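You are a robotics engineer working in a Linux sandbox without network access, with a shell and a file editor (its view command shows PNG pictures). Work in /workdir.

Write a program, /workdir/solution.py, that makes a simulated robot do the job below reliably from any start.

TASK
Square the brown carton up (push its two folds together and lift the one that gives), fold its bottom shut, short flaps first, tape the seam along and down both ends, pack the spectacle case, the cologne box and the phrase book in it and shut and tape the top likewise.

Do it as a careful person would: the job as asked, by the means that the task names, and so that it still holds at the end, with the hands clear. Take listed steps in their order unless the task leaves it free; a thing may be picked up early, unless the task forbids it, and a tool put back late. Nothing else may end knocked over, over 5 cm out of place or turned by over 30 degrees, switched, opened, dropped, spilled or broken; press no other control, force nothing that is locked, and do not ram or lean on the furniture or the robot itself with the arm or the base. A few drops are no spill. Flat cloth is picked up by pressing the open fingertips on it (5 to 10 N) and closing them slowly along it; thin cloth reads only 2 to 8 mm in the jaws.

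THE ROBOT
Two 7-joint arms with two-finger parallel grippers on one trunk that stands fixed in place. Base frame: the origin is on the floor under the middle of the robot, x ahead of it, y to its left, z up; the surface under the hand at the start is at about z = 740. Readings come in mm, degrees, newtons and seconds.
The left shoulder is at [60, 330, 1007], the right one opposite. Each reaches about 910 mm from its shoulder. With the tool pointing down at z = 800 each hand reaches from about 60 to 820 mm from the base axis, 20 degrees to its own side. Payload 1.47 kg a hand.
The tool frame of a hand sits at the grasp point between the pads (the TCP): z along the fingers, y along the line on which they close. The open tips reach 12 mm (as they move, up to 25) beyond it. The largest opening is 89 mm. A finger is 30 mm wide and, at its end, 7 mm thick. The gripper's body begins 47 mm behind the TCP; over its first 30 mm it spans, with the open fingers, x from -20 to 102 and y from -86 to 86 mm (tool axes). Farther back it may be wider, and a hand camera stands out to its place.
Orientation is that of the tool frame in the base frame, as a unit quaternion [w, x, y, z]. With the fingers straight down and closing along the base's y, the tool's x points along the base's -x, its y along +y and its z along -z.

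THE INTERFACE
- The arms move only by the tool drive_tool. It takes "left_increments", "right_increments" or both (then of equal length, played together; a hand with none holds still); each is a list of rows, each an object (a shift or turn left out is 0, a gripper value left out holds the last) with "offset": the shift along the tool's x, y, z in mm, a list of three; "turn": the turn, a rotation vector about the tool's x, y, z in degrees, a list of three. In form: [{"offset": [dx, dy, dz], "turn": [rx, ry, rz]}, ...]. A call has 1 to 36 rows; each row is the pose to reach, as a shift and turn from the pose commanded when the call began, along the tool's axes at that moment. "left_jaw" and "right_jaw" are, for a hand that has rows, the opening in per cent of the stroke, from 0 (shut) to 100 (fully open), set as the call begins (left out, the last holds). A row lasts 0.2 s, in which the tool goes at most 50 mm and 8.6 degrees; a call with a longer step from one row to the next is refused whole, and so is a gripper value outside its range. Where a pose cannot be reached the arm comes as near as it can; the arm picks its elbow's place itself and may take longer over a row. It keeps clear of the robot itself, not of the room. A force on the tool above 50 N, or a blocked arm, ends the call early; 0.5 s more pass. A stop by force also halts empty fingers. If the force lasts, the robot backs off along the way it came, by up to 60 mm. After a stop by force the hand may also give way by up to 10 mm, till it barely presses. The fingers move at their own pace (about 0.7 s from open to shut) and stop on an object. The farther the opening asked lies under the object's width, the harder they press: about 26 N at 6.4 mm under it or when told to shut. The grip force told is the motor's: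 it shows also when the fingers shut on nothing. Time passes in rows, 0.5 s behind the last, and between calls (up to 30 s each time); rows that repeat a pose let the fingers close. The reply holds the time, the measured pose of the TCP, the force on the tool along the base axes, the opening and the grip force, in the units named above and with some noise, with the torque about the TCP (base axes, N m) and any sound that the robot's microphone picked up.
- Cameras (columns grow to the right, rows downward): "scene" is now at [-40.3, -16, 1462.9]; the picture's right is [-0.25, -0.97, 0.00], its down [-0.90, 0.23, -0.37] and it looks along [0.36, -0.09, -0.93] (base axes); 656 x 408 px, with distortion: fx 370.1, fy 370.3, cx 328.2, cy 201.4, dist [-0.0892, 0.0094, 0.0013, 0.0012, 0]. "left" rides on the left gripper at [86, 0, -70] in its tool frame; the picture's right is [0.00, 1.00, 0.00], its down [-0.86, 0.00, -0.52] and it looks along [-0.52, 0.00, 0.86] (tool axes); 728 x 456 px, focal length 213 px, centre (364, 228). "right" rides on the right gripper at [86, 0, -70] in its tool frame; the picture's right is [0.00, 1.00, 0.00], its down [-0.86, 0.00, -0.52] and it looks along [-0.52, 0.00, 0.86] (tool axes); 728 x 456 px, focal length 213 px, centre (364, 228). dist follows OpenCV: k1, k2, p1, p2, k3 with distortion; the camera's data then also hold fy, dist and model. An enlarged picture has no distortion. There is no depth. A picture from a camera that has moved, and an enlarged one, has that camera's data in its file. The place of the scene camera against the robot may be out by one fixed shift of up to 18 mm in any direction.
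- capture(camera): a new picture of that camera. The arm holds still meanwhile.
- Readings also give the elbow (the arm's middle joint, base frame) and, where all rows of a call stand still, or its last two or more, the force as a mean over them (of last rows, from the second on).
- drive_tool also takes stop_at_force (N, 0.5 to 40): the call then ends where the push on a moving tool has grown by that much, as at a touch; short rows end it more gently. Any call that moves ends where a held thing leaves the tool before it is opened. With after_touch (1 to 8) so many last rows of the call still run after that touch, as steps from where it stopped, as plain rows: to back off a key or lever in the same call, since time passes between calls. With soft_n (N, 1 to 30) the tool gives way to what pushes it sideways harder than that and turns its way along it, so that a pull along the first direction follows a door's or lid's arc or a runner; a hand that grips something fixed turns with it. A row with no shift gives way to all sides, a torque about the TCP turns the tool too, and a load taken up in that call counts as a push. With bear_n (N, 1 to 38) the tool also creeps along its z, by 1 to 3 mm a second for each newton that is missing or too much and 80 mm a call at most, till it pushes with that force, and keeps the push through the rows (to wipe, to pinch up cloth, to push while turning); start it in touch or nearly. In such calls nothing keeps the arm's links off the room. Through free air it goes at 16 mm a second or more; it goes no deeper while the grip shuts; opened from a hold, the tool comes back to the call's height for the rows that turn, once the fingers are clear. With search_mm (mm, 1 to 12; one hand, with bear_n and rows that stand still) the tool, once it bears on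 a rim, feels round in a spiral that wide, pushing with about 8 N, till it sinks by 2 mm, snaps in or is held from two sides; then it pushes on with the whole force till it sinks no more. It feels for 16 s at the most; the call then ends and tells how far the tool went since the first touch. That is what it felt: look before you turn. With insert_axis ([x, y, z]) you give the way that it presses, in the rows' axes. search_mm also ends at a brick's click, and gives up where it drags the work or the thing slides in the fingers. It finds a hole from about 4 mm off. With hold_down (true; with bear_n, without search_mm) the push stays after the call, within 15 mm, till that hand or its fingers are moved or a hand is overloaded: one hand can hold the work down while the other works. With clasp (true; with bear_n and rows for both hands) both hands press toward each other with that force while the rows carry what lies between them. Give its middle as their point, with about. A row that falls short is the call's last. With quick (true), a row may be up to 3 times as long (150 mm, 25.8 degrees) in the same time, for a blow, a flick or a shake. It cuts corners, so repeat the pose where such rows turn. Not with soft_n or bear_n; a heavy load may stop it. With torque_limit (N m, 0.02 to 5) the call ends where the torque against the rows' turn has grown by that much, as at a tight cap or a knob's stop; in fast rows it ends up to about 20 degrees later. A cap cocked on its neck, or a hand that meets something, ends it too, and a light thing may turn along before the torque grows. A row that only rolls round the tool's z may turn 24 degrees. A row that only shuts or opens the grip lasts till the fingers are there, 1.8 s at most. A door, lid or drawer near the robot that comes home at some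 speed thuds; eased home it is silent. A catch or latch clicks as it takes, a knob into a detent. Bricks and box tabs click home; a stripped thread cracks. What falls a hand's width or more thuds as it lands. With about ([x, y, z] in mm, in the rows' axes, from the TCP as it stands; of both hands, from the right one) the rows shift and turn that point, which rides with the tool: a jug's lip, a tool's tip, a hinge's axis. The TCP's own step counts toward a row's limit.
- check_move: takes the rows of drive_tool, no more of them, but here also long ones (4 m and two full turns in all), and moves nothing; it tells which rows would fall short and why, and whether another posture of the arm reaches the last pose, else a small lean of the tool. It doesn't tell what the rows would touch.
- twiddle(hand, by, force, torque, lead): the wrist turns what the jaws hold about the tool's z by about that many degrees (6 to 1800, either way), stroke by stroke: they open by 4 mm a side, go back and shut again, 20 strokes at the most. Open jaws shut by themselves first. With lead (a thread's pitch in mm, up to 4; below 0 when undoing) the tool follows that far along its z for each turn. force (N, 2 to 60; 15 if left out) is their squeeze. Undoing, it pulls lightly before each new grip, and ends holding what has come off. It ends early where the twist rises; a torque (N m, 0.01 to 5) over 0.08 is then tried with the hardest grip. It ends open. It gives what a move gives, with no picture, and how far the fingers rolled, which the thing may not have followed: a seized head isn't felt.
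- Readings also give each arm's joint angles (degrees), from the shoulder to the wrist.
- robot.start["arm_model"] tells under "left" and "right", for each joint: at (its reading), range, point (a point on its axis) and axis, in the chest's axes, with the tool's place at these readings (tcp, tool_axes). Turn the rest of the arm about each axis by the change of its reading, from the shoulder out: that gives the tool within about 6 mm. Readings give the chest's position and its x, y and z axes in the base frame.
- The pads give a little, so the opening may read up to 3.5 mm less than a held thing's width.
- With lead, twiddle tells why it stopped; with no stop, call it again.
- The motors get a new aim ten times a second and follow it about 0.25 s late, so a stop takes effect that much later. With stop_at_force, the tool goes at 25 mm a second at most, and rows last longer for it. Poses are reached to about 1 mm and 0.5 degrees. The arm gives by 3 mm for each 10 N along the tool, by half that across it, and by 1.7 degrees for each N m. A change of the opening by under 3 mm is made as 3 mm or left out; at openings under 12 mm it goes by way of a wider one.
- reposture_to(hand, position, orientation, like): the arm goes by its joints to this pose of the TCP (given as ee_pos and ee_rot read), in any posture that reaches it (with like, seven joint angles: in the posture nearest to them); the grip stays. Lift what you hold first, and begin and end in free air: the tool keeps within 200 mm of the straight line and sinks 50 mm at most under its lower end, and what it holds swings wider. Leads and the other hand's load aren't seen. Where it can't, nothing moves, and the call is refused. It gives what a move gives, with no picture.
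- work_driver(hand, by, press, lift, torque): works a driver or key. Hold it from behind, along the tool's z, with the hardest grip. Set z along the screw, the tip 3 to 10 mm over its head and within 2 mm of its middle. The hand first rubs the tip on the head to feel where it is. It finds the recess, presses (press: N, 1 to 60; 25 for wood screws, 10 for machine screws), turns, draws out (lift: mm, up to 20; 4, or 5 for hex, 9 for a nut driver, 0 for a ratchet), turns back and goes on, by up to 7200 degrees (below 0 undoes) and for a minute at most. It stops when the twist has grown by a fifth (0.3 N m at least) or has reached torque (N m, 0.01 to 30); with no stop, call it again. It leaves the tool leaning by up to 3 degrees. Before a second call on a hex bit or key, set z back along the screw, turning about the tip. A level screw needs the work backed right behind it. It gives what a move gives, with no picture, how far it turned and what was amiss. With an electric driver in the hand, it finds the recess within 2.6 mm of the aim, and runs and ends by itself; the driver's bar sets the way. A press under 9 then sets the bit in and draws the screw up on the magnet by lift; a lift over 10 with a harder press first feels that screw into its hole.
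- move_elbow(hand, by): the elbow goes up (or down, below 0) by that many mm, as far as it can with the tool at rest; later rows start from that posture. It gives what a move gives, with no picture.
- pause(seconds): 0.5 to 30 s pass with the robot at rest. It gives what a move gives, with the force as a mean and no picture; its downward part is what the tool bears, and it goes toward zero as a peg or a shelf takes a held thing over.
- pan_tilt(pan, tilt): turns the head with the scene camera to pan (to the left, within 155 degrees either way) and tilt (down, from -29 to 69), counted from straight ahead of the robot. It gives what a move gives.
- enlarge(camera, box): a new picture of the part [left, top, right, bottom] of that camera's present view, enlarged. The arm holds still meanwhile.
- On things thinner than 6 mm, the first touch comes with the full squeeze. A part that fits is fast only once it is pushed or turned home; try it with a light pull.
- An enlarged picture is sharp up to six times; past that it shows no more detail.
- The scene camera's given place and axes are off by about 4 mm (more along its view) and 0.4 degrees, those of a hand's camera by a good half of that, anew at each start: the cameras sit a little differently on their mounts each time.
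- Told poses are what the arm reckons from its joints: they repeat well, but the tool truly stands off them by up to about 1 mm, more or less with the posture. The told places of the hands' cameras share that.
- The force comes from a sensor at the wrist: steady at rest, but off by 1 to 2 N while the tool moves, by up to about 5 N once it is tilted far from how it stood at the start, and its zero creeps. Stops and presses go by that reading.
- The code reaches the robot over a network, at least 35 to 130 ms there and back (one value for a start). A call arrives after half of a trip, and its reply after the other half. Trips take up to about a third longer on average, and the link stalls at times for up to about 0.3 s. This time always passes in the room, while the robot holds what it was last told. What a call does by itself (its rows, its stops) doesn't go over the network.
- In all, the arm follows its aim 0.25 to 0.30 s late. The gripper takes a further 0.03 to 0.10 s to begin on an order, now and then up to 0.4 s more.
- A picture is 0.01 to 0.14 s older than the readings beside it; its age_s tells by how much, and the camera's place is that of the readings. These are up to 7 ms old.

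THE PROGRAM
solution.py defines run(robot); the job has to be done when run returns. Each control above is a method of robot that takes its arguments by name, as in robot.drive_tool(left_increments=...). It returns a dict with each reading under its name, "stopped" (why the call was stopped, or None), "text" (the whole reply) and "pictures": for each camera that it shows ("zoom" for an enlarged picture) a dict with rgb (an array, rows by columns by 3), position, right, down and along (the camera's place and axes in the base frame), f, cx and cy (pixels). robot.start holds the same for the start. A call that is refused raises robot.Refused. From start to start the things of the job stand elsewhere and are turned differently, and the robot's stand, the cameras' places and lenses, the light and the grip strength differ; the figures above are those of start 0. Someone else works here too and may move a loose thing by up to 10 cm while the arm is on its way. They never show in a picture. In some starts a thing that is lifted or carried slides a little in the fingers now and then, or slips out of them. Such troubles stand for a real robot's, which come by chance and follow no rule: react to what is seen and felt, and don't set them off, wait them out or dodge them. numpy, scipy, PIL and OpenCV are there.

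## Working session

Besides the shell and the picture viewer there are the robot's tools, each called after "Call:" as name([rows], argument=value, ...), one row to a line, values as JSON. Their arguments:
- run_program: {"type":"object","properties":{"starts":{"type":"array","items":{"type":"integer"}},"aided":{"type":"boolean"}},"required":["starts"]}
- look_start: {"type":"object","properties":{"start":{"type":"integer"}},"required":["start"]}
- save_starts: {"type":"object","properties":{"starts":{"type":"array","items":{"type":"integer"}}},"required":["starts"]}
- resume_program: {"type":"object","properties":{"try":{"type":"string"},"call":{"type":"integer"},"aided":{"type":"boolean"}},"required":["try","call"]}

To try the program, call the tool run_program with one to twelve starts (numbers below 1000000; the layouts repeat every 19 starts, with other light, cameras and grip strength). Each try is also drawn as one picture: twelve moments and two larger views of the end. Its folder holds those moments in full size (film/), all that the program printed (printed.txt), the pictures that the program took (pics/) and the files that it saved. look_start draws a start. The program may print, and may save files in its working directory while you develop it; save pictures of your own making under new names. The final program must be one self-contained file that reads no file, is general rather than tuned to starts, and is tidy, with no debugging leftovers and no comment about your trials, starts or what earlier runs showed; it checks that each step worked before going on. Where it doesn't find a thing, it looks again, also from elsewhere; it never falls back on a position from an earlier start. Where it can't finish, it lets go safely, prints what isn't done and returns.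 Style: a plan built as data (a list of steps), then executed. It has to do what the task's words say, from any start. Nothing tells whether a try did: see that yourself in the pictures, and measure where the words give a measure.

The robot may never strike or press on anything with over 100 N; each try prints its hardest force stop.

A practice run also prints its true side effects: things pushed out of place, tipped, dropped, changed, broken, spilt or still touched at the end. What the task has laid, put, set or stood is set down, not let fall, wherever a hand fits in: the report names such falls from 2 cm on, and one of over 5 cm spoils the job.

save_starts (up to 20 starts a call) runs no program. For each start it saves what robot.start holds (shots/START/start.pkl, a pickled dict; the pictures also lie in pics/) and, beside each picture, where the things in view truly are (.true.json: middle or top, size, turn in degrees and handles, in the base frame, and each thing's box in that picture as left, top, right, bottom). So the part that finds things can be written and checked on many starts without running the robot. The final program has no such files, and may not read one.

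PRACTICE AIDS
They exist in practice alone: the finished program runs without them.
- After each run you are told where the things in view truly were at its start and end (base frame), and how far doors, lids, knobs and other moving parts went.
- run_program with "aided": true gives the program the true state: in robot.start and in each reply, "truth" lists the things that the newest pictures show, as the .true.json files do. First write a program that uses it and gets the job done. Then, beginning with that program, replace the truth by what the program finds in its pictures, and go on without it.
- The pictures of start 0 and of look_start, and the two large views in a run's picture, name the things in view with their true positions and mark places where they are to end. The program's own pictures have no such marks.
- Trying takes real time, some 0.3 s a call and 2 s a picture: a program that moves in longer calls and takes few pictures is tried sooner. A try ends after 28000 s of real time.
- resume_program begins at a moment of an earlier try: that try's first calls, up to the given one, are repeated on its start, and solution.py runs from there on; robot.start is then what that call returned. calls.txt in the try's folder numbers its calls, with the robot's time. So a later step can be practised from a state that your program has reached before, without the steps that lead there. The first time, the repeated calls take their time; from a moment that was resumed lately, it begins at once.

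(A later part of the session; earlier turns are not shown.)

```bash
cd /workdir; sed -n 260,680p src/6_job.py
```

```text
        peek(self, 'long')
        hands.shift(dict.fromkeys(SIDE, -8 * Z), 2)
        peek(self, 'pressed')
        hands.wait(20)
        self.follow(arcs(on_long_bottom_flap, 84, 35))
        hands.shift(dict.fromkeys(SIDE, 60 * Z))

    def shut_top(self):
        """Folds the short flaps, and holds them down till a long flap lies over them."""
        hands = self.hands
        angles = {'left': [*sweep(-22, 55, 7), *np.linspace(60, 99, 7), *[99] * 7],
                  'right': [*sweep(-22, 55, 7), *[55] * 7, *np.linspace(60, 94, 7)]}
        short = {hand: [on_short_top_flap(hand, angle) for angle in angles[hand]] for hand in SIDE}

        def long(hand, first, last):
            return [on_long_top_flap(hand, angle) for angle in sweep(first, last, 7)]

        wide = {hand: on_long_top_flap(hand, -55).moved(-20 * side * X) for hand, side in SIDE.items()}
        round_corner = [short['left'][-1].moved(vec(0, 25, 45)), short['left'][-1].moved(vec(0, 100, 70)),
                        wide['left'].moved(vec(0, 120, 50)), wide['left']]
        over_the_top = [short['right'][-1].moved(vec(5, 0, 110)), short['right'][-1].moved(vec(40, -50, 110)),
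                        wide['right'].at_height(TOP_UP + 190), wide['right']]
        self.approach_carton(in_turn(short, {'left': round_corner + long('left', -55, 56)},
                                     {'right': over_the_top[:2]}, {'left': long('left', 56, 90)},
                                     {'right': over_the_top[2:] + long('right', -55, 90)}),
                             {'left': 0, 'right': STROKE})
        self.feel_way({hand: way[0] for hand, way in short.items()})
        self.follow(short)
        peek(self, 'short')
        hands.shift({'right': -8 * Z}, 3)
        hands.press({'right': -Z}, 16, 2.5)
        self.follow({'left': round_corner}, 20)
        peek(self, 'held')
        require(not self.follow({'left': long('left', -55, 56)}, stop_at_force=16), 'the near long flap is blocked')
        peek(self, 'near 62')
        self.follow({'right': over_the_top[:2]}, 15)
        peek(self, 'left alone')
        self.follow({'left': long('left', 56, 90)})
        hands.press({'left': -Z}, 14, 2.5)
        peek(self, 'near')
        self.follow({'right': over_the_top[2:]}, 25, openings={'right': 0})
        require(not self.follow({'right': long('right', -55, 86)}, stop_at_force=16), 'the far long flap is blocked')
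        hands.shift({'right': -8 * Z}, 2)
        peek(self, 'far')
        hands.wait(20)
        self.follow({hand: long(hand, 84, 35) for hand in SIDE})
        hands.shift(dict.fromkeys(SIDE, 60 * Z))

    def flare_flaps(self):
        """Bends the long flaps outward, so that the gripper's knuckles fit between them."""
        ways = {hand: [inside_long_flap(hand, angle) for angle in sweep(-18, 90, 7)] for hand in SIDE}
        self.approach_carton(ways, dict.fromkeys(SIDE, 0))
        self.feel_way({hand: way[0] for hand, way in ways.items()})
        self.follow(ways)
        self.follow({hand: way[:6:-1] for hand, way in ways.items()})
        self.hands.shift(dict.fromkeys(SIDE, 80 * Z))

    # -- taking things up and setting them down

    def way_to(self, hand, thing, grip):
        at = thing @ grip.tool
        return [self.hands.arms[hand].in_reach(thing @ grip.hover), at.moved(45 * Z), at]

    def obstacles(self, but):
        """Frames and corners of the carton and the other loose things."""
        return [(self.carton, np.vstack(outline(self.shape))),
                *[(pose, np.vstack([part, part * (X + Y)])) for name, pose in self.things.items() if name != but
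                  for part in outline(name)]]

    def cramped(self, name, way, opening):
        """How badly a hand that goes this way for a thing comes near anything else."""
        poses = way[:1] + fill_in([way], 30, 30)[0]
        points = np.vstack([pose.place(part) for pose in poses for part in hand_parts(opening)])
        return (fault(min(clearance(points, *obstacle) for obstacle in self.obstacles(name)), 15)
                + fault((points[:, 2] + 10 - self.room.height(points, 15)).min(), 12))

    def awkwardness(self, name, hand, grip, onward=()):
        """How badly a grip on a thing and the poses that follow suit a hand."""
        way = self.way_to(hand, self.things[name], grip)
        return self.cramped(name, way, grip.wide) + self.hands.fault_of(hand, [*way, *onward], self.room)

    def best_grip(self, name, grips, onward):
        """The least awkwardness, and the hand and grip that have it; onward(hand, grip) gives what follows."""
        self.hands.withdraw()
        return min(((self.awkwardness(name, *choice, onward(*choice)), *choice) for choice in product(SIDE, grips)),
                   key=itemgetter(0))

    def choose_grip(self, name, grips, onward):
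        """The hand and grip that suit best, once the thing lies clear."""
        for draws_left in (2, 1, 0):
            least, hand, grip = self.best_grip(name, grips, onward)
            note('pack fault', least)
            if least < TOLERABLE or not draws_left:
                return hand, grip
            self.draw_clear(name, self.way_to_better_place(name, hand, grips))

    def way_to_better_place(self, name, taker, grips):
        """The shift over the table after which a thing is best to take."""
        thing, shoulder = self.things[name], self.hands.arms[taker].points[1] * (X + Y) + TABLE * Z

        def way_fault(way):
            swept = np.vstack([thing.moved(part * way).place(rim(name)) for part in (0.25, 0.5, 0.75, 1)])
            end = thing.moved(way)
            x, y, _ = end.place(top_of(name))
            reach = np.linalg.norm((end @ grips[0].tool).p - shoulder)
            return (fault(min(clearance(swept, *obstacle) for obstacle in self.obstacles(name)), 15)
                    + min(self.cramped(name, self.way_to(taker, end, grip), grip.wide + 30) for grip in grips)
                    + fault(min(720 - reach, reach - 220), 150)
                    + fault(min(x - self.room.front, self.room.left - y) - 30, 60))

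        return min((turn(Z, angle) @ X * length for angle in range(0, 360, 20) for length in (60, 100)), key=way_fault)

    def draw_clear(self, name, way):
        """With a fingertip, draws a thing that is out of reach or too hemmed in for a grip to a better place."""
        hands, thing = self.hands, self.things[name]
        _, hand, touch = self.best_grip(name, touches(name, thing), lambda _, touch: [thing.moved(way) @ touch.tool])
        _, above, at = self.reach_for(name, hand, touch, [thing.moved(way) @ touch.tool])
        hands.feel_way({hand: [above, at.moved(6 * Z)]})
        hands.press({hand: -Z}, 6 if name in ITEMS else 14, 3.5)
        hands.shift({hand: way}, 6)
        self.things[name] = self.things[name].moved(way)
        hands.move({hand: self.way_to(hand, self.things[name], touch)[1::-1]}, 10)
        self.aim_at(name, hand, touch)

    def aim_at(self, name, hand, grip):
        self.things[name] = self.home_in(name, self.things[name], lambda seen: {hand: self.way_to(hand, seen, grip)[0]})

    def reach_for(self, name, hand, grip, onward):
        """Takes a hand over a thing, in a posture that also suits the onward poses; gives the way down."""
        self.park(OTHER[hand])
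        self.enter({hand: [*self.way_to(hand, self.things[name], grip), *onward]}, {hand: grip.wide})
        self.aim_at(name, hand, grip)
        self.hands.tare(hand)
        return self.way_to(hand, self.things[name], grip)

    def take(self, name, hand, grip, onward=()):
        """Grips a thing and lifts it a little."""
        hands = self.hands
        way = self.reach_for(name, hand, grip, onward)
        hands.feel_way({hand: way[1:]})
        hands.grip(hand, name, grip)
        seen = hands.load.first_seen = self.eyes.load_in_hand() or grip.tool.inverse()
        if abs((seen @ grip.tool).p[0]) > 14 or abs(hands.opening(hand) - grip.width) > 4.5:
            hands.let_go(grip.wide)
            raise Trouble(f'the {name} is not well in the fingers')
        self.places.setdefault(name, self.things[name])
        hands.move({hand: way[1]}, 15)

    def lower_load(self, pose):
        """Lowers the load toward a pose of the tool till it is felt to stand; tells whether it got there."""
        hands, hand = self.hands, self.hands.load.hand
        self.eyes.watch_load()
        pose = pose @ hands.slid(hand)
        hands.move({hand: pose.at_height(hands.aim[hand].p[2])})
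        if not hands.move({hand: pose.moved(14 * Z)}, 15, stop_at_force=6):
            hands.shift({hand: -30 * Z}, 1.5, stop_at_force=4)
        note('seated at', hands.pose(hand).p[2] - pose.p[2])
        return hands.pose(hand).p[2] < pose.p[2] + 12

    def put_back(self):
        """Sets whatever is held down in the place that it came from."""
        load = self.hands.load
        if load:
            way = self.way_to(load.hand, self.places[load.name], load.grip)
            self.enter({load.hand: way}, {})
            if not self.lower_load(way[-1]):
                self.hands.shift({load.hand: 40 * Z}, 15)
                self.lower_load(way[-1])
            self.hands.let_go(load.grip.wide)
            self.things[load.name] = self.places.pop(load.name)
            self.hands.shift({load.hand: 50 * Z}, 15)

    # -- the tape

    def lay_strip(self, middle):
        """One strip: up the left end, along the seam, down the right end, cut on the blade."""
        top = middle + LONG_HINGE + HALF_BOARD
        seam, low = top + ROLLER, top - TAIL
        way_in = [carrying_gun(-AT_WALL - 60, top + 85), carrying_gun(AT_WALL + 35, top + 85),
                  taping(AT_WALL + 40, top, 0)]
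        way_out = [taping(-AT_WALL - 20, low + 10, 36), taping(-AT_WALL - 20, top, 30), way_in[0]]
        aside, hover = astride_seam(top + 58, 45).moved(-100 * X), astride_seam(top + 58, -55)
        ways = in_turn({'right': way_in, 'left': [aside] * 3}, {'left': [hover, astride_seam(top, -55)]},
                       {'right': [taping(AT_WALL + 12, low, 0), taping(AT_WALL, seam, 0), taping(80, seam, 0)]},
                       {'left': [hover, aside]}, {'right': [taping(20, seam, 33), taping(-80, seam, 55)]},
                       {'left': [astride_seam(top + 50, 62), astride_seam(top, 62)]},
                       {'right': [taping(-AT_WALL, seam, 55), taping(-AT_WALL, low, 55)] + way_out})
        # Only with its fingers shut does the left hand pass the right shoulder.
        self.hands.set_jaws({'left': 0})
        self.enter(self.in_base(ways), {})
        self.follow({'right': way_in[1]}, 25)
        try:
            self.feel_way({'right': way_in[2]})
            self.aim_at_carton({'left': aside, 'right': way_in[2]})
            self.follow({'left': hover})
            self.hands.tare(*SIDE)
            self.pin_flaps(top, -55)
            require(np.all(np.less(self.eyes.watch_load(), (20, 15))), 'the tape gun has slid too far')
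            self.follow({'right': way_in[2]}, 15)
            seam += self.tape_left_end(top)
            self.follow({'left': hover}, 10)
            self.hands.set_jaws({'left': 0})
            self.follow({'left': aside}, 20)
        except Trouble:
            # The arms are crossed here, and part only the way they came.
            self.hands.ease_off()
            self.hands.shift({'left': 45 * Z, 'right': 20 * Z}, 15)
            self.hands.set_jaws({'left': 0})
            self.follow({'left': aside}, 20)
            self.follow({'right': way_in[::-1]}, 20)
            raise
        self.follow({'right': [taping(place, seam, np.interp(place, [-20, 80], [55, 0]), -9 * Z)
                               for place in sweep(76, -80, 6)]}, 12)
        peek(self, 'seam')
        self.follow({'left': astride_seam(top + 50, 62)})
        self.pin_flaps(top, 62)
        self.tape_right_end(top, seam)
        self.follow({'right': way_out}, 15)
        self.follow({'left': astride_seam(top + 40, 62)}, 10)

    def pin_flaps(self, top, along):
        """The left hand holds both long flaps down, and the carton in its place."""
        self.hands.set_jaws({'left': STROKE})
        self.follow({'left': astride_seam(top + 2, along)}, 6)
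        self.hands.press({'left': -Z}, 17, 3.5)

    def tape_left_end(self, top):
        """Rolls up the wall and onto the top; gives how much higher than reckoned the roller bears there."""
        hands, along, seam = self.hands, self.carton.R[:, 1], top + ROLLER
        self.follow({'right': [taping(AT_WALL + gap, top - TAIL, 0) for gap in (12, 0)]}, 15)
        hands.press({'right': -along}, 8, 0.8, 45)
        hands.shift({'right': (TAIL - 12) * Z}, 4)
        peek(self, 'wall 1')
        hands.shift({'right': (10 + ROLLER) * Z}, 3)
        peek(self, 'up')
        for lift in range(-1, 8, 2):
            self.follow({'right': [taping(AT_WALL - 24, seam + lift, 0)] * 3}, 3)
            if hands.force('right') @ along < 2.8:
                break
        note('lift', lift)
        peek(self, 'in')
        hands.press({'right': -Z}, 10, 3.5)
        peek(self, 'pressed')
        hands.shift({'right': -16 * along}, 4)
        peek(self, 'corner')
        require(hands.force('right') @ along < 4, 'the roller is caught on the corner')
        return hands.aim['right'].p[2] - self.in_base({'right': taping(0, seam, 0, -10 * Z)})['right'][0].p[2]

    def tape_right_end(self, top, seam):
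        """Rolls over the edge and down the wall, and tilts the blade into the tape."""
        over_the_edge = [taping(-AT_WALL - 10, top + up, 55) for up in (4, -8)]
        self.follow({'right': [taping(-AT_WALL, seam, 55, -9 * Z), *over_the_edge]}, 4)
        peek(self, 'corner 2')
        self.hands.press({'right': self.carton.R[:, 1]}, 8, 0.8, 45)
        self.hands.shift({'right': (12 - TAIL) * Z}, 4)
        peek(self, 'wall 2')
        self.follow({'right': [taping(-AT_WALL, top - TAIL, lean, 4 * Y) for lean in sweep(55, 36, 2)]})
        peek(self, 'cut')

    # -- packing

    def pack(self, name):
        hands = self.hands
        grips, seated = grips_for(ITEMS[name])
        above = seated.at_height(235)

        def onward(hand, grip):
            lifted = hands.arms[hand].in_reach((self.things[name] @ grip.tool).at_height(TABLE + 235))
            return [*by_the_far_side(lifted, self.carton @ above), self.carton @ seated]

        hand, grip = self.choose_grip(name, grips, onward)
        self.take(name, hand, grip, onward(hand, grip))
        hands.move({hand: onward(hand, grip)[:-1]}, 22)
        self.aim_at_carton({hand: above})
        require(self.lower_load(self.carton @ seated), f'the {name} does not go in')
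        hands.let_go(grip.width + 7)
        hands.shift({hand: (above.p[2] - seated.p[2]) * Z}, 15)

    # -- when something has gone wrong

    def lay_out(self, name):
        """Lifts the tape gun by its tail till it hangs, and lays it out in its place, right side up."""
        hands, place = self.hands, self.places[GUN]

        def onward(hand, grip):
            upright = turn(Z, 0 if name == GUN else 180) @ grip.tool.R
            down = [place @ laying_out(slope, upright) for slope in sweep(78, 0, 6)]
            tail, in_reach = self.things[name] @ grip.tool, hands.arms[hand].in_reach
            height = TABLE + (340 if tail.p[1] < self.carton.p[1] - 220 else 520)
            over = Pose(down[0].p, place.R @ upright)
            across = by_the_far_side(in_reach(tail.at_height(height)), in_reach(over.at_height(height)))
            return [*across, down[0].moved(30 * Z), *down]

        hand, grip = self.choose_grip(name, tail_grips(name), onward)
        self.take(name, hand, grip, onward(hand, grip))
        way = onward(hand, grip)
        hands.move({hand: way[:4]}, 20, 5)
        peek(self, 'hangs')
        hands.move({hand: way[4]}, 2, stop_at_force=3)
        peek(self, 'touch')
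        hands.move({hand: way[5:]}, 10)
        peek(self, 'lies')
        hands.let_go(grip.wide)
        hands.shift({hand: 60 * Z}, 15)
        del self.things[name]
        self.things[GUN] = place

    def find_gun(self):
        """Which way up the tape gun has landed, and where."""
        options, red = [], {name: pose for name, pose in self.things.items() if SHAPES[name].colour == 'red'}
        for view in self.viewpoints():
            view.hide([part for name, pose in red.items() for part in outline(name, pose)])
            options += [(*search(name, view, self.places[GUN], 800), name) for name in (GUN, OVERTURNED)]
            doubt, pose, name = min(options, key=itemgetter(0))
            if doubt <= SURE_FIT:
                break
        require(doubt < ROUGH_FIT, 'the tape gun is nowhere to be seen')
        return name, pose

    def retrieve_gun(self):
        """Sees to it that the tape gun can be taken again after a fall, and that the carton is still on its site."""
        self.things = {name: pose for name, pose in self.things.items() if name in ITEMS}
        self.look_around()
        name, self.things[name] = self.find_gun()
        if name == OVERTURNED or self.awkwardness(name, 'right', TAPING_GRIP) > TOLERABLE:
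            self.lay_out(name)
        if np.any(np.greater(self.carton.gap(self.site), (60, 12))):
            middle = outline(self.shape)[0][:, 2].mean()
            self.roll(middle, middle, WORKPLACE, half_turn=0)

    def return_gun(self):
        if GUN in self.places:
            self.take(GUN, 'right', TAPING_GRIP)
            self.put_back()

    def recover(self):
        """Gets back to empty hands and a known table."""
        self.hands.back_out()
        self.put_back()
        if GUN in self.places:
            self.retrieve_gun()
        else:
            self.look_around()

    def let_go_anywhere(self):
        load = self.hands.load
        if load:
            self.lower_load(self.hands.aim[load.hand].at_height(TABLE + 30))
            self.hands.let_go(load.grip.wide)

    def give_up(self):
        for measure in (self.hands.back_out, self.put_back, self.let_go_anywhere, partial(self.park, *SIDE)):
            with suppress(Trouble, ValueError):
                measure()


# ------------------------------------------------------------------ the plan

ATTEMPTS = 6


class Step(NamedTuple):
    title: str
    actions: list
    check: Callable = None    # tells whether the step's goal is reached, where the actions do not see to that


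def make_plan(job):
    def carton_step(title, shape, action, *arguments):
        return Step(title, [partial(action, *arguments)], partial(job.has_become, shape))

    def tape_steps(title, shape, middle):
        actions = [partial(job.take, GUN, 'right', TAPING_GRIP), partial(job.lay_strip, middle), job.put_back]
        return [Step(title, actions, partial(job.is_taped, shape, middle)),
                Step('leave the tape gun in its place', [job.return_gun])]

    return [
        Step('find the things', [job.align_head, job.survey]),
        Step('square the carton up', [job.slide_flat, job.square_up], partial(job.has_become, 'tube')),
        carton_step('stand it bottom up', 'upended', job.roll, LYING, BOTTOM_UP, WORKPLACE),
        carton_step('fold the bottom shut', 'bottom folded', job.shut_bottom),
        *tape_steps('tape the bottom', 'bottom taped', BOTTOM_UP),
        carton_step('lay it on its side', 'on its side', job.roll, BOTTOM_UP, LYING, WORKPLACE),
        carton_step('stand it top up', 'open', job.roll, LYING, TOP_UP, PACKING_PLACE),
        carton_step('spread the top flaps', 'flared', job.flare_flaps),
        *[Step(f'pack the {name}', [partial(job.pack, name)], partial(job.is_packed, name)) for name in ITEMS],
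        carton_step('fold the top shut', 'top folded', job.shut_top),
        *tape_steps('tape the top', 'top taped', TOP_UP),
        Step('take the hands clear', [partial(job.park, *SIDE)]),
    ]


def carry_out(job, step):
    """Tries a step till it has worked; tells whether it has."""
    for attempt in range(ATTEMPTS):
        try:
            if attempt:
                job.recover()
                if step.check and step.check():
                    return True
            for action in step.actions:
                action()
            require(not step.check or step.check(), 'it does not look done')
            return True
        except (Trouble, ValueError) as trouble:
            print(f'Could not {step.title}: {trouble}.')
    return False


def run(robot):
    job = Job(robot)
    plan = make_plan(job)
    for number, step in enumerate(plan):
        if not carry_out(job, step):
            job.give_up()
            print('Not done: ' + '; '.join(left.title for left in plan[number:]) + '.')
            return
```

```bash
cd /workdir; grep -n "" runs/075_start138/log.txt | sed -n '150,260p' | cut -c1-200; echo ------; sed -n '/== 6 lay/,/== 12/p' runs/075_start141/log.txt | cut -c1-200
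```

```text
150:   see top folded [lr] at [ 401.8 -216.6] 2.8 bend 2 misfit 0.04 moved 4 err [ 1.8 -0.6] -0.2
151:   inhand tape gun [1.9 1.8 2.5] -5.9 misfit 0.04 true centre [ 33.4 -17.1  48.5]
152:lift -1
153:   497 >> heard: rip, rip, rip, rip, rip, rip
154:   heard rr|r|||r|rrrrrrr|r|rr|s
155:   515 >> heard: thud
156:   515 >> stopped (right hand): the held thing left the tool; the commanded pose is now the measured one
157:   515 r q [-52 -30  -7 118  37  77 -73] fault 0.62
158:   at ['put_back:1445', 'enter:1057', 'begin:506', 'reposture:485', 'check_load:392'] call 515
159:Could not tape the top: the tape gun slipped out of the fingers.
160:   517 l q [-42 -38  -5 123  -3  94 -46] fault 0.14
161:   521 r q [-53 -38   1 123   1  95 -52] fault 0.06
162:   see top folded [s] at [ 399.3 -218.1] 1.7 bend 25 misfit 0.03 moved 3
163:   see tape gun [s] at [ 285.9 -542.9] 83.2 bend 0 misfit 1.00 moved 267 err [-37.8  33.6] -32.8
164:   see overturned tape gun [s] at [  85.8 -568.8] 129.9 bend 0 misfit 1.00 moved 463
165:   see tape gun [s] at [ 350.1 -590.9] 64.5 bend -0 misfit 1.00 moved 198 err [-13.1  14. ] 38.5
166:   see overturned tape gun [s] at [ 438.7 -826. ] -50.1 bend 0 misfit 1.00 moved 257
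167:   see tape gun [s] at [ 397.2 -729. ] 37.6 bend -0 misfit 0.08 moved 202 err [ -2.5 -64.5] 11.6
168:   see overturned tape gun [s] at [  322.  -1053.6] -94.2 bend -0 misfit 0.09 moved 512
169:   see tape gun [s] at [ 402.2 -612.1] 37.7 bend 0 misfit 1.00 moved 147 err [ 2.5 52.2] 11.7
170:   see overturned tape gun [s] at [ 433.8 -876.8] -70.1 bend 0 misfit 1.00 moved 305
171:   535 l q [ 43  -7   3 107 -24  60  54] fault 0.15
172:   see tape gun [l] at [ 277.5 -854.6] -63.7 bend 5 misfit 0.04 moved 376 err [2.9 5.5] 0.3
173:   see overturned tape gun [l] at [  68.2 -462.1] 117.1 bend -7 misfit 0.05 moved 497 err [-332.3 -244.1] 115.1
174:   540 r q [-28 -30   4 129  17  54 -30] fault 0.06
175:   see tape gun [r] at [ 305.9 -556.5] 60.5 bend 0 misfit 0.14 moved 245
176:   see overturned tape gun [r] at [ 324.4 -829.9] -63.6 bend -0 misfit 0.03 moved 325 err [ -76.1 -611.9] -65.6
177:pack fault 0.18488644843398344
178:   545 l q [-16 -42 -20 122 -13  97 -33] fault 0.14
179:   549 r q [-62 -15  -3 106   0  89  -1] fault 0.18
180:   see overturned tape gun [r] at [ 402.9 -760. ] -40.0 bend 13 misfit 0.48 moved 105
181:   at ['recover:1621', 'retrieve_gun:1606', 'lay_out:1575', 'take:1419', 'reach_for:1412', 'aim_at:1406', 'home_in:1111', 'require:36'] call 553
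182:Could not tape the top: "overturned tape gun" is not where it was seen.
183:   555 r q [-47 -38  -1 123  -1  94 -49] fault 0.05
184:   see top folded [s] at [ 399.5 -217.8] 2.1 bend 25 misfit 0.03 moved 0
185:   see tape gun [s] at [ 479.5 -512.3] 133.4 bend 5 misfit 1.00 moved 107 err [283.2  61.4] 17.4
186:   see overturned tape gun [s] at [ 498.9 -834. ] -26.8 bend -0 misfit 1.00 moved 245
187:   see tape gun [s] at [ 824.  -848.2] 136.2 bend 0 misfit 1.00 moved 375 err [ 634.3 -271.5] 20.2
188:   see overturned tape gun [s] at [ 407.2 -915.3] -60.5 bend 0 misfit 1.00 moved 351
189:   see tape gun [s] at [ 270.6 -863.5] -64.6 bend 0 misfit 0.03 moved 387 err [-1.9 -3.2] -0.6
190:   see overturned tape gun [s] at [ 354.9 -834.1] -58.3 bend -6 misfit 0.07 moved 308
191:   see tape gun [s] at [ 348.4 -660.4] 121.5 bend -0 misfit 1.00 moved 210 err [122.6 -96.3] 5.5
192:   see overturned tape gun [s] at [ 373.8 -876.8] -70.1 bend 0 misfit 1.00 moved 332
193:   569 l q [ 42  -7   4 107 -24  60  55] fault 0.13
194:   see tape gun [l] at [ 275.9 -854.8] -64.1 bend -0 misfit 0.04 moved 377 err [2.2 5.4] -0.1
195:   see overturned tape gun [l] at [ 381.7 -807.8] -48.4 bend 0 misfit 0.05 moved 271 err [ -18.8 -589.8] -50.4
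196:   574 r q [-27 -30   4 128  16  55 -30] fault 0.06
197:   see tape gun [r] at [ 309.1 -562. ] 55.7 bend -0 misfit 0.10 moved 241
198:   see overturned tape gun [r] at [ 324.9 -829.4] -63.5 bend 1 misfit 0.03 moved 324 err [ -75.6 -611.4] -65.5
199:   579 l q [ 36 -17  -1 117  28  62 118] fault 0.07
200:   580 r q [-37  -7   0 100  25 106  54] fault 0.10
201:   see top taped [lr] at [ 398.9 -216.6] 3.5 bend 0 misfit 0.06 moved 1 err [-1.6  1.4] 1.5
202:   tape left [106 105 106 106 106 105 105  71  67]
203:   tape right [105 105 105 105 106 105 105  79  62]
204:   peek  wall 87 87 B ? ? ? ? T 90 90 90 90 [472, -212, 790] -88 90
205:== 14 leave the tape gun in its place call 586 t 1030
206:   588 l q [-42 -38  -5 123  -3  95 -46] fault 0.17
207:   592 r q [-16 -65 -30 147 -54  57  39] fault 0.89
208:   see tape gun [r] at [ 274.4 -862.3] -63.8 bend -0 misfit 0.02 moved 4 err [ 0.1 -2.2] 0.2
209:   inhand tape gun [ 1.4 -0.2 -0.1] 0.1 misfit 0.03 true centre [ 36.2 -17.2  39.5]
210:   604 r q [  2 -48 -39 121   1  64 -46] like [ 31 -71 -43 119 -32  73 -19] fault 0.66
211:   607 >> heard: thud
212:   607 >> stopped in row 7 (right hand): the held thing left the tool; the commanded pose is now the measured one
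213:   at ['return_gun:1614', 'put_back:1445', 'enter:1058', 'move:404', 'play:362', 'check_load:392'] call 607
214:Could not leave the tape gun in its place: the tape gun slipped out of the fingers.
215:   609 r q [-29 -39 -13 123  -8  95 -40] fault 0.08
216:   see top taped [s] at [ 399.4 -218.6] 1.7 bend 0 misfit 0.03 moved 2
217:   see tape gun [s] at [ 319.8 -836.4] -38.8 bend 5 misfit 0.53 moved 333 err [-108.1  -45.6] -16.8
218:   see overturned tape gun [s] at [ 345.5 -519.9] 70.0 bend -0 misfit 0.04 moved 215
219:pack fault 0.11069916523812987
220:   617 r q [ -39   -4  -14   95   -1   89 -124] fault 0.11
221:   see overturned tape gun [r] at [ 352.1 -514.4] 68.6 bend -0 misfit 0.10 moved 9
222:   636 r q [-53 -32  -9 132  40  68 -83] fault 0.70
223:   see tape gun [r] at [ 548.6 -595.1] 10.2 bend -0 misfit 0.02 moved 1 err [ 2.4 -1.8] 0.2
224:   inhand tape gun [ 1.   0.7 -1.3] -0.0 misfit 0.03 true centre [ 36.  -17.5  38.8]
225:   648 r q [-52 -30  -9 118  38  77 -75] fault 0.54
226:   inhand tape gun [ 2.3  1.  -0.9] -2.1 misfit 0.03 true centre [ 36.1 -17.   41.3]
227:seated at -0.24178862178212057
228:   peek  wall ? 87 B ? ? ? ? T ? 90 90 90 [472, -212, 790] -88 90
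229:== 15 take the hands clear call 658 t 1173
230:   660 r q [-48 -38  -1 123  -1  95 -49] fault 0.07
231:   peek  wall ? 87 B ? ? ? ? T ? 90 ? ? [472, -212, 790] -88 90
------
== 6 lay it on its side call 236 t 425
   238 l q [ 69 -40 -23 151 -30  11 -41] fault 0.26
   239 r q [   9  -65  -46  141   12   69 -128] like [ 36 -94 -49 140 -23  73 -95] fault 0.55
   see bottom taped [lr] at [ 365.7 -251.4] -5.4 bend -0 misfit 0.05 moved 6 err [ 1.7 -1.9] -0.4
   258 l q [  6 -20  23 116  38  68 109] fault 0.21
   259 r q [-16 -12 -20 105  21 105  56] fault 0.20
   see bottom taped [lr] at [ 347.6 -250.4] 1.9 bend -3 misfit 0.10 moved 32 err [-32.9   1.6] 1.9
   see on its side [lr] at [ 378.2 -246. ] 2.2 bend 1 misfit 0.05 moved 4 err [-2.3  6. ] 2.2
   peek  wall 87 87 B ? ? 90 90 T 0 0 0 1 [380, -249, 885] -90 180
== 7 stand it top up call 265 t 481
   267 l q [116 -67 -45 145 -87  55   1] fault 0.41
   268 r q [  25  -65  -52  135    5   69 -126] like [ 45 -91 -52 134 -23  73 -99] fault 0.72
   see on its side [lr] at [ 382.4 -252.7] 0.2 bend 7 misfit 0.04 moved 8 err [ 1.9 -0.7] 0.2
   282 >> stopped in row 1 (right hand): the held thing left the tool; the commanded pose is now the measured one
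   288 l q [ 62 -20 -22 118  19  60 122] fault 0.20
   289 r q [-13 -13 -21 105  21 104  58] fault 0.23
   see on its side [lr] at [ 353.5 -204. ] 0.2 bend 0 misfit 0.11 moved 27 err [26.   7.5] 1.2
   see open [lr] at [ 327.9 -205.6] 0.2 bend -0 misfit 0.06 moved 52 err [0.4 5.9] 1.2
   peek  wall 87 87 B 93 97 90 ? T 1 1 0 1 [400, -210, 790] -91 90
== 8 spread the top flaps call 295 t 540
   297 l q [ 59 -35 -10 133  19  55 -47] fault 0.11
   298 r q [ -15  -13  -22  106   23  106 -124] fault 0.11
   see open [lr] at [ 325.8 -212.1] -0.3 bend 9 misfit 0.08 moved 7 err [-1.7 -0.6] 0.7
   311 l q [ 46 -26  -4 125  24  61 123] fault 0.11
   312 r q [-20 -21 -18 112  19 107  55] fault 0.12
   see open [lr] at [ 334.4 -204.9] -62.5 bend -5 misfit 0.13 moved 11 err [-1.6  7.6] -64.5
   see flared [lr] at [ 335.5 -208.7] 2.6 bend 5 misfit 0.06 moved 10 err [-0.5  3.8] 0.6
   peek  wall 87 87 B 92 96 ? 90 T 1 1 -43 -42 [408, -207, 790] -88 90
== 9 pack the spectacle case call 318 t 583
pack fault 0.1454374693267791
   320 l q [-32 -39 -11 123  -7  95 -41] fault 0.17
   324 r q [ -2 -54 -15 128 -12 104 -32] fault 0.15
   see spectacle case [r] at [278.9 145.3] 18.2 bend 8 misfit 0.10 moved 12 err [-7.1 -0.7] -0.8
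   inhand spectacle case [ 5.6 -0.8 11.1] -3.8 misfit 0.04 true centre [29.4  0.3 26.7]
   see flared [r] at [ 338.6 -205.9] 2.1 bend 5 misfit 0.04 moved 4 err [2.6 6.6] 0.1
   inhand spectacle case [ 4.6 -2.3 11.4] -2.1 misfit 0.03 true centre [30.   0.  26.9]
seated at 3.262140624547442
area 0.9157518310543624
   peek  wall 87 87 B 90 91 90 90 T 1 1 -43 -42 [408, -207, 790] -88 90
== 10 pack the cologne box call 347 t 632
pack fault 0.07383003564032423
   349 r q [-30 -14  10 105   2  89  12] fault 0.07
   see cologne box [r] at [450.8  95.5] -33.1 bend 0 misfit 0.07 moved 11 err [-2.2  3.5] 0.9
   inhand cologne box [-2.  -1.8  8.1] -1.0 misfit 0.14 true centre [-13.8   0.   16.5]
   see flared [r] at [ 338.3 -205. ] 2.2 bend 5 misfit 0.04 moved 1 err [2.3 7.5] 0.2
   inhand cologne box [-1.4 -2.5  7.8] -3.8 misfit 0.11 true centre [-11.7   0.5  16.6]
seated at 1.7776724862039828
area 0.8958418525612327
   peek  wall 87 87 B 90 90 90 90 T 1 1 -43 -42 [408, -207, 790] -88 90
== 11 pack the phrase book call 372 t 676
pack fault 0.1313003600294676
   374 r q [-32 -39 -11 123  -7  95 -41] fault 0.08
   378 l q [ 25  16  -8  69   2  94 -79] fault 0.13
   see phrase book [l] at [572.2 122.6] 83.4 bend 0 misfit 0.03 moved 4 err [0.2 0.6] -0.6
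   inhand phrase book [-3.1  0.1  7.5] 0.1 misfit 0.06 true centre [-18.6   0.   15.7]
   see flared [l] at [ 335.3 -216.7] 0.9 bend 10 misfit 0.05 moved 12 err [-0.7 -4.2] -1.1
   inhand phrase book [-0.3 -0.1  6.2] 0.7 misfit 0.03 true centre [-19.3  -0.8  15.8]
seated at 121.22749829781822
   at ['pack:1555', 'require:36'] call 394
Could not pack the phrase book: the phrase book does not go in.
   396 l q [ 33   7 -16  66   2 105 -78] fault 0.16
   inhand phrase book [-4.1  0.5  9.2] 1.1 misfit 0.06 true centre [-18.7  -0.1  16.9]
seated at -1.0878314207834592
   407 l q [-42 -38  -5 123  -3  95 -46] fault 0.11
   see flared [s] at [ 338.4 -212.1] 1.6 bend 2 misfit 0.05 moved 6
   see tape gun [s] at [ 541.5 -507.2] 17.2 bend -0 misfit 0.02 moved 3 err [ 1.5 -1.2] -0.8
   see phrase book [s] at [573.  125.8] 83.1 bend -0 misfit 0.02 moved 3 err [-0.   3.8] -0.9
   see flared [s] at [ 338.2 -214.1] 2.0 bend 3 misfit 0.05 moved 4
area 0.0
pack fault 0.1342673105063408
   418 l q [ 26  17  -9  68   2  94 -79] fault 0.13
   see phrase book [l] at [572.8 122. ] 83.4 bend 3 misfit 0.03 moved 4 err [-0.2  0. ] -0.6
   inhand phrase book [-2.7  0.2  7.1] 0.5 misfit 0.06 true centre [-19.2  -0.4  15.8]
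   see flared [l] at [ 336.4 -214.9] 1.5 bend 11 misfit 0.05 moved 2 err [ 0.4 -2.4] -0.5
   inhand phrase book [-0.8  0.1  6.1] 0.6 misfit 0.03 true centre [-19.2  -0.6  15.3]
seated at 0.2770037127281739
area 1.0285610216959142
   peek  wall 87 87 B 90 90 90 90 T 1 0 -43 -42 [408, -207, 790] -88 90
== 12 fold the top shut call 441 t 805
```

```bash
cd /workdir; ls runs/075_start138 runs/075_start138/film; cat dev/build; cat dev/hooks.py
```

```text
runs/075_start138:
calls.txt
film
film.png
log.txt
looks.jsonl
pics
printed.txt
solution.py
state0.json
state1.json
state10.json
state11.json
state12.json
state13.json
state14.json
state15.json
state16.json
state2.json
state3.json
state4.json
state5.json
state6.json
state7.json
state8.json
state9.json
truth.jsonl

runs/075_start138/film:
00_0s.png
01_51s.png
02_181s.png
03_349s.png
04_537s.png
05_665s.png
06_802s.png
07_970s.png
08_1009s.png
09_1014s.png
10_1138s.png
11_1179s.png
#!/usr/bin/env python3
"""build [final] [truth] [v|vv] [from=RUN:STEP] [to=STEP] [extra=file]"""
import sys,glob,json,pickle,os
os.chdir('/workdir'); A=dict((a.split('=')+[1])[:2] for a in sys.argv[1:])
parts=sorted(glob.glob('src/*.py'))
s=''.join(open(p).read() for p in parts)
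import re
if 'final' in A: s=re.sub(r'(?m)^ +(peek|note)\(.*\n','',s)
if 'truth' in A: s+=open('dev/truth_eyes.py').read()
if 'final' not in A:
    s+=open('dev/hooks.py').read()
    if 'v' in A or 'vv' in A: s+='VERBOSE = %d\n'%(2 if 'vv' in A else 1)
    if 'quiet' in A: s+='PEEK = 0\n'
    first,state,model=0,None,None
    if 'from' in A:
        run,first=map(int,A['from'].split(':')); d=glob.glob(f"runs/{run:03d}_start{A.get('s','*')}")[0]; state=json.load(open(f'{d}/state{first}.json'))
        st=pickle.load(open('shots/%d/start.pkl'%(int(d.split('start')[1])%19),'rb')); model={k:st[k] for k in('arm_model','chest position','chest axes')}
        print('resume',os.path.basename(d),state['n'])
    s+=f"resume({first}, {int(A.get('to',99))}, {state!r}, {model!r})\n"
    if 'extra' in A: s+=open(A['extra']).read()
open('solution.py','w').write(s); compile(s,'solution.py','exec')

# ======================= dev hooks
import os, builtins, json, time, traceback, pickle
_log = open('log.txt', 'w'); np.set_printoptions(precision=1, suppress=True, linewidth=170)
def print(*a): builtins.print(*a, file=_log, flush=True)
_call = Hands.call; _truth = open('truth.jsonl', 'w'); Hands.n = 0; VERBOSE = False; PEEK = 1
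def _state(t):
    t = {x['name'].replace('brown carton ', ''): x for x in t}; g = lambda n: str(int(t[n]['now'])) if n in t else '?'; W = ('left', 'right', 'front', 'back')
    c = t.get('brown carton')
    return f"wall {g('left wall')} {g('right wall')} B " + ' '.join(g(w + ' bottom flap') for w in W) + ' T ' + ' '.join(g(w + ' top flap') for w in W) + (f" {[int(v) for v in c['centre']]} {c['yaw']:.0f} {c['tilt']}" if c else '')
def _logged(self, name, **k):
    try: r = _call(self, name, **k)
    except Trouble as t: print(f'   {Hands.n} REFUSED', str(t)[:200]); raise
    Hands.n += 1; Hands.moved |= name != 'capture'
    for sounds in re.findall(r'heard:(.*)', r['text']): _heard.extend(w[0] for w in re.findall(r'[a-z]+', sounds) if w in ('rip', 'snap'))
    if name == 'capture': _caps[k['camera']] += 1; _T.update({t['name'].replace('brown carton ', ''): t for t in r.get('truth') or []})
    for l in r['text'].split('\n'):
        key = l.split(':')[0]
        if not (key.startswith(('left_', 'right_', 'chest', 'head p', 'time', 'taken', 'stops so far', 'hardest press')) or 'joints allow' in key or 'cy of its own' in l or 'as was asked' in l or l in ('heard: rip', 'heard: snap') or 'tool changed' in l or l == 'every row is in reach') and l.strip(): print(f'   {Hands.n} >>', l[:170])
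    if r.get('truth') and name in ('capture', 'enlarge'): _truth.write(json.dumps({'n': Hands.n, 'time': r.get('time'), 'truth': r['truth']}) + '\n'); _truth.flush()
    if name == 'reposture_to': print(f"   {Hands.n} {k['hand'][0]} q", np.array(r[k['hand'] + '_joint angles']).astype(int), *(['like', np.array(k['like']).astype(int)] if np.abs(np.array(r[k['hand'] + '_joint angles']) - k['like']).max() > 10 else []), f'fault {Arm.last:.2f}')
    if VERBOSE and name == 'drive_tool':
        for h in SIDE:
            if h + '_increments' in k: print(f'   {Hands.n} {h[0]}', self.pose(h).p, 'F', self.force(h), 'w', self.opening(h), *([self.joints(h).astype(int)] if VERBOSE > 1 else []))
    return r
Hands.call = _logged
_plan = Hands.rank_postures
def _plan2(self, *a):
    r = _plan(self, *a); Arm.last = r[1].min(); return r
Hands.rank_postures = _plan2
_view = Eyes.view; _find = find; _T = {}; _looks = open('looks.jsonl', 'w'); _caps = dict.fromkeys(('left', 'right', 'scene'), 0)
def _view2(self, cam, hidden=()):
    if Hands.moved: _T.clear()
    Hands.moved = False; v = _view(self, cam, hidden); v.cam = cam; v.n = Hands.n; v.shot = _caps[cam]; v.reply = {k: v for k, v in self.hands.reply.items() if k.endswith(('angles', 'width', 'ee_pos', 'ee_rot'))}; v.load = self.hands.load and self.hands.load.name; return v
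Eyes.view = _view2; Hands.moved = True
def _true(name, pose):
    t = _T; g = lambda n: np.array(t[n]['centre'])
    if name in ITEMS or name == 'tape gun':
        n = 'red tape gun' if name == 'tape gun' else name
        if n not in t: return None
        return (g(n) - pose.place(vec(-141.5, 50.2, 0) if name == 'tape gun' else 0 * Y))[:2], (t[n]['yaw'] - pose.yaw + 45) % 90 - 45
    if 'brown carton' not in t: return None
    dy = t['brown carton']['yaw'] + 90 - pose.yaw
    if name == 'flat': return (g('brown carton') - pose.place(70 * Y))[:2], dy
    for a, b in (('left wall', 'right wall'), ('brown carton', 'back wall')):
        if a in t and b in t: return ((g(a) + g(b)) / 2 - pose.p)[:2], dy
def find(name, views, guess, reach):
    s = _find(name, views, guess, reach); e = _true(name, s.pose); cams = ''.join(v.cam[0] for v in views)
    print(f'   see {name} [{cams}] at', s.pose.p[:2], f'{s.pose.yaw:.1f} bend {s.bend:.0f} misfit {s.misfit:.2f} moved {guess.gap(s.pose)[0]:.0f}', *(['err', -e[0], f'{-e[1]:.1f}'] if e else []))
    _looks.write(json.dumps({'shots': [[v.cam, v.shot] for v in views], 'n': Hands.n, 'load': views[0].load, 'reply': views[0].reply, 'shape': name, 'guess': [*guess.p[:2], guess.yaw], 'reach': reach, 'true': e and [*(s.pose.p[:2] + e[0]), s.pose.yaw + e[1]]}) + '\n'); _looks.flush()
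    return s
_fih = find_in_hand
def find_in_hand(name, view, tool, grip):
    s = _fih(name, view, tool, grip); o = tool.inverse() @ s.pose @ grip
    t = [t for n, t in _T.items() if n.endswith(name)]
    print(f'   inhand {name}', o.p, f'{turn_between(np.eye(3), o.R)[1]:.1f} misfit {s.misfit:.2f}', *(['true centre', tool.inverse().place(np.array(t[0]['centre']))] if t else []))
    return s
_st = shows_tape
def shows_tape(view, carton, points):
    across = carton.place(points[:, None] + np.outer([-12, -6, 6, 12, -52, -42, 42, 52], X)); tint = view.sample(view.distance['card'] - view.distance['tape'], across)
    print('   tape', view.cam, (100 * (np.median(tint[:, :4], 1) - np.median(tint[:, 4:], 1))).astype(int)); return _st(view, carton, points)
def _inhand(job):
    load = job.hands.load
    if load:
        t = [t for t in job.hands.call('capture', camera=load.hand).get('truth') or [] if t['name'].endswith(load.name)]
        if t:
            o = job.hands.pose(load.hand).inverse().place(np.array(t[0]['centre'])); first = _held.setdefault(id(load), (o, load))[0]
            if np.linalg.norm(o - first) > 4: print('   SLID', load.name, o - first); _held[id(load)] = (o, load)
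_held = {}; _heard = []; note = print
def peek(job, tag=''):
    if PEEK == 0 and tag != '':
        if tag == 'cut': print('   heard', ''.join(_heard)); _heard.clear()
        elif job.hands.load: _heard.append('|')
        return
    _inhand(job)
    r = job.hands.call('capture', camera='scene')
    if r.get('truth'): print('   peek', tag, _state(r['truth']), *(['FL', job.hands.force('left'), 'FR', job.hands.force('right'), ''.join(_heard)] if tag != '' else []))
def _save(job, i):
    f = lambda p: [*p.p[:2], p.yaw]
    json.dump({'n': Hands.n, 'shape': job.shape, 'things': {n: f(p) for n, p in job.things.items()}, 'places': {n: f(p) for n, p in job.places.items() if n == GUN}, 'room': list(map(float, job.room)), 'carton': f(job.carton), 'head': job.eyes.offsets['scene'].tolist()}, open(f'state{i}.json', 'w'))
def _traced(f):
    def g():
        try: return f()
        except (Trouble, ValueError): print('   at', [f'{f.name}:{f.lineno}' for f in traceback.extract_tb(__import__('sys').exc_info()[2])][1:], 'call', Hands.n); raise
    return g
_carry_out = carry_out; _make_plan = make_plan; SPAN = [0, 99]
def make_plan(job):
    plan = [s._replace(actions=[_traced(a) for a in s.actions], check=s.check and _traced(s.check)) for s in _make_plan(job)]
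    job.recover = _traced(job.recover); job.titles = [s.title for s in plan]; _save(job, SPAN[0])
    return plan[SPAN[0]:SPAN[1]] + [Step('extra', [partial(f, job)]) for f in EXTRA]
EXTRA = []
def carry_out(job, step):
    i = job.titles.index(step.title, getattr(job, 'at', SPAN[0])) if step.title in job.titles else 98; job.at = i
    print(f'== {i} {step.title} call {Hands.n} t {job.hands.reply["time"]:.0f}')
    ok = _carry_out(job, step); peek(job); _save(job, i + 1)
    if i == 0: print('   room', np.array(job.room), job.eyes.offsets['scene'])
    return ok
def resume(first, last, state, model):
    SPAN[:] = first, last; init = Job.__init__
    def f(self, robot):
        robot.start = {**robot.start, **model} if state else robot.start
        if 'left_ee_pos' not in robot.start: robot.start = {**robot.start, **robot.pause(seconds=.5)}
        init(self, robot)
        if state:
            Hands.n = state['n']; self.things = {n: on_table(*v) for n, v in state['things'].items()}; self.room = Room(*state['room'])
            self.places = {n: on_table(*v) for n, v in state.get('places', {}).items()}; self.carton = on_table(*state['carton']); self.shape = state.get('shape'); self.site = self.carton; self.eyes.offsets['scene'] = vec(*state.get('head', (0, 0, 0)))
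    Job.__init__ = f
```

View /workdir/runs/075_start138/film.png

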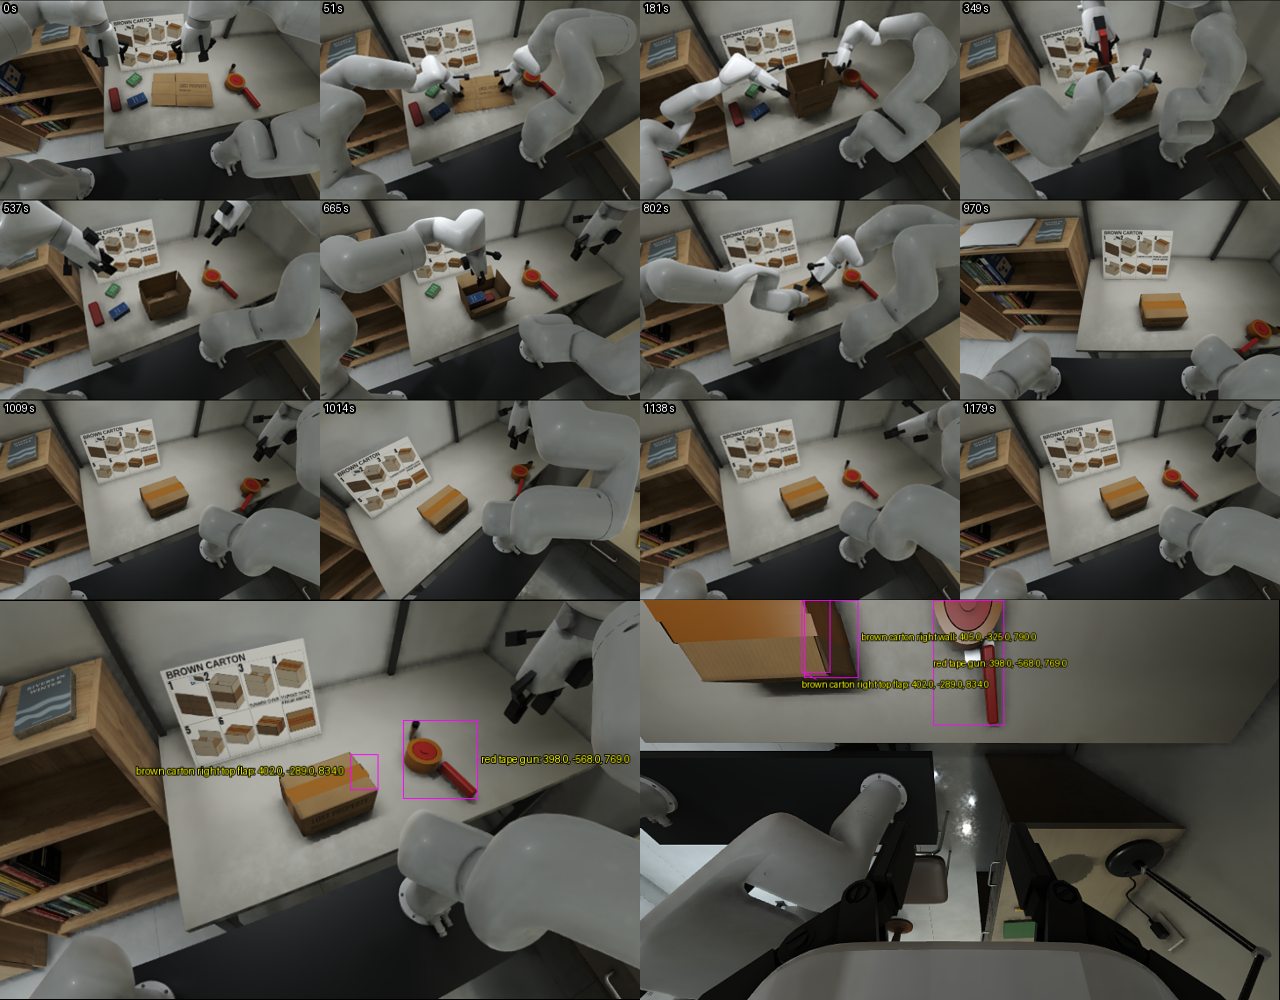

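View /workdir/runs/075_start141/film.png

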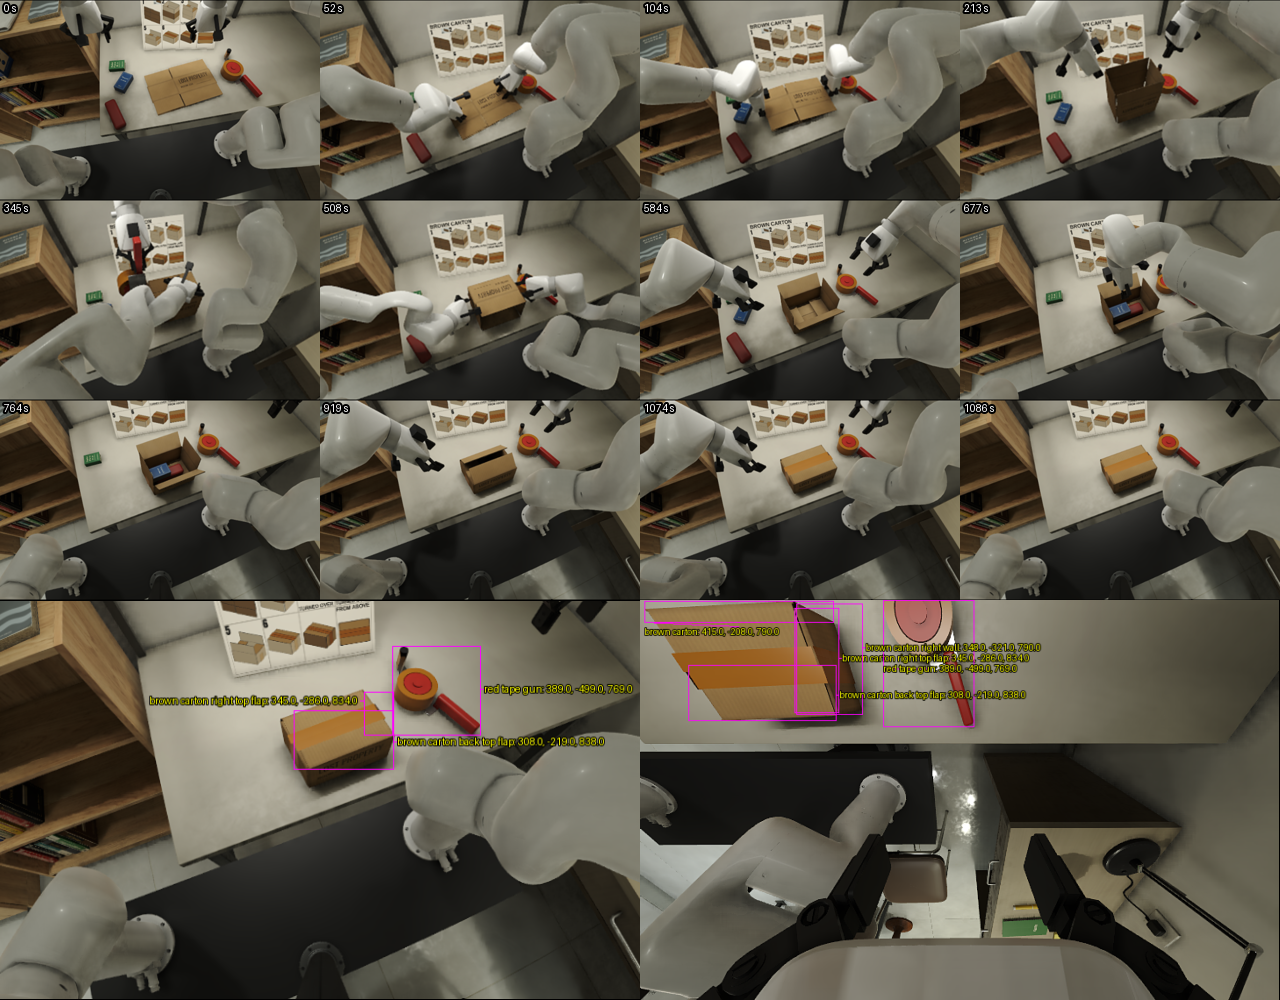

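```bash
cd /workdir; sed -n '270,292p' runs/075_start141/calls.txt | cut -c1-260; echo; grep -l "held thing left" runs/07[0-9]*/log.txt runs/06[4-9]*/log.txt | while read f; do awk -v f=$f '/^== /{s=$2} /held thing left/{ if (s==2||s==6||s==7) print f, s, $0}' $f; done | cut -c1-150
```

```text
270 493.6 s drive_tool
271 495.8 s drive_tool
272 495.9 s capture
273 496.0 s capture
274 498.2 s drive_tool
275 499.2 s pause
276 505.1 s drive_tool
277 507.1 s drive_tool
278 508.5 s drive_tool
279 509.9 s drive_tool
280 511.3 s drive_tool
281 513.9 s drive_tool
282 515.3 s drive_tool
283 521.9 s drive_tool
284 524.8 s drive_tool
285 526.3 s drive_tool
286 527.9 s drive_tool
287 530.6 s drive_tool
288 534.1 s reposture_to
289 537.5 s reposture_to
290 537.6 s check_move
291 538.4 s drive_tool
292 539.6 s drive_tool

runs/075_start141/log.txt 7    282 >> stopped in row 1 (right hand): the held thing left the tool; the commanded pose is now the measured one
runs/067_start116/log.txt 6    247 >> stopped in row 1 (right hand): the held thing left the tool; the commanded pose is now the measured one
runs/067_start122/log.txt 6    244 >> stopped in row 3 (right hand): the held thing left the tool; the commanded pose is now the measured one
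runs/067_start124/log.txt 6    250 >> stopped in row 5 (right hand): the held thing left the tool; the commanded pose is now the measured one
```

```bash
cd /workdir; cat runs/075_start141/printed.txt | head; grep -h -E "see (upended|on its side|open) \[lr\]" runs/07[2-5]*/log.txt runs/06[47]*/log.txt | awk '{for(i=1;i<=NF;i++) if($i=="moved") m=$(i+1); for(i=1;i<=NF;i++) if($i=="misfit") f=$(i+1); if (f<0.09) print m}' | sort -n | uniq -c | tail -20
```

```text
     20 0
     59 1
     51 2
     45 3
     28 4
     28 5
     12 6
      7 7
      4 8
      1 9
      1 52
```

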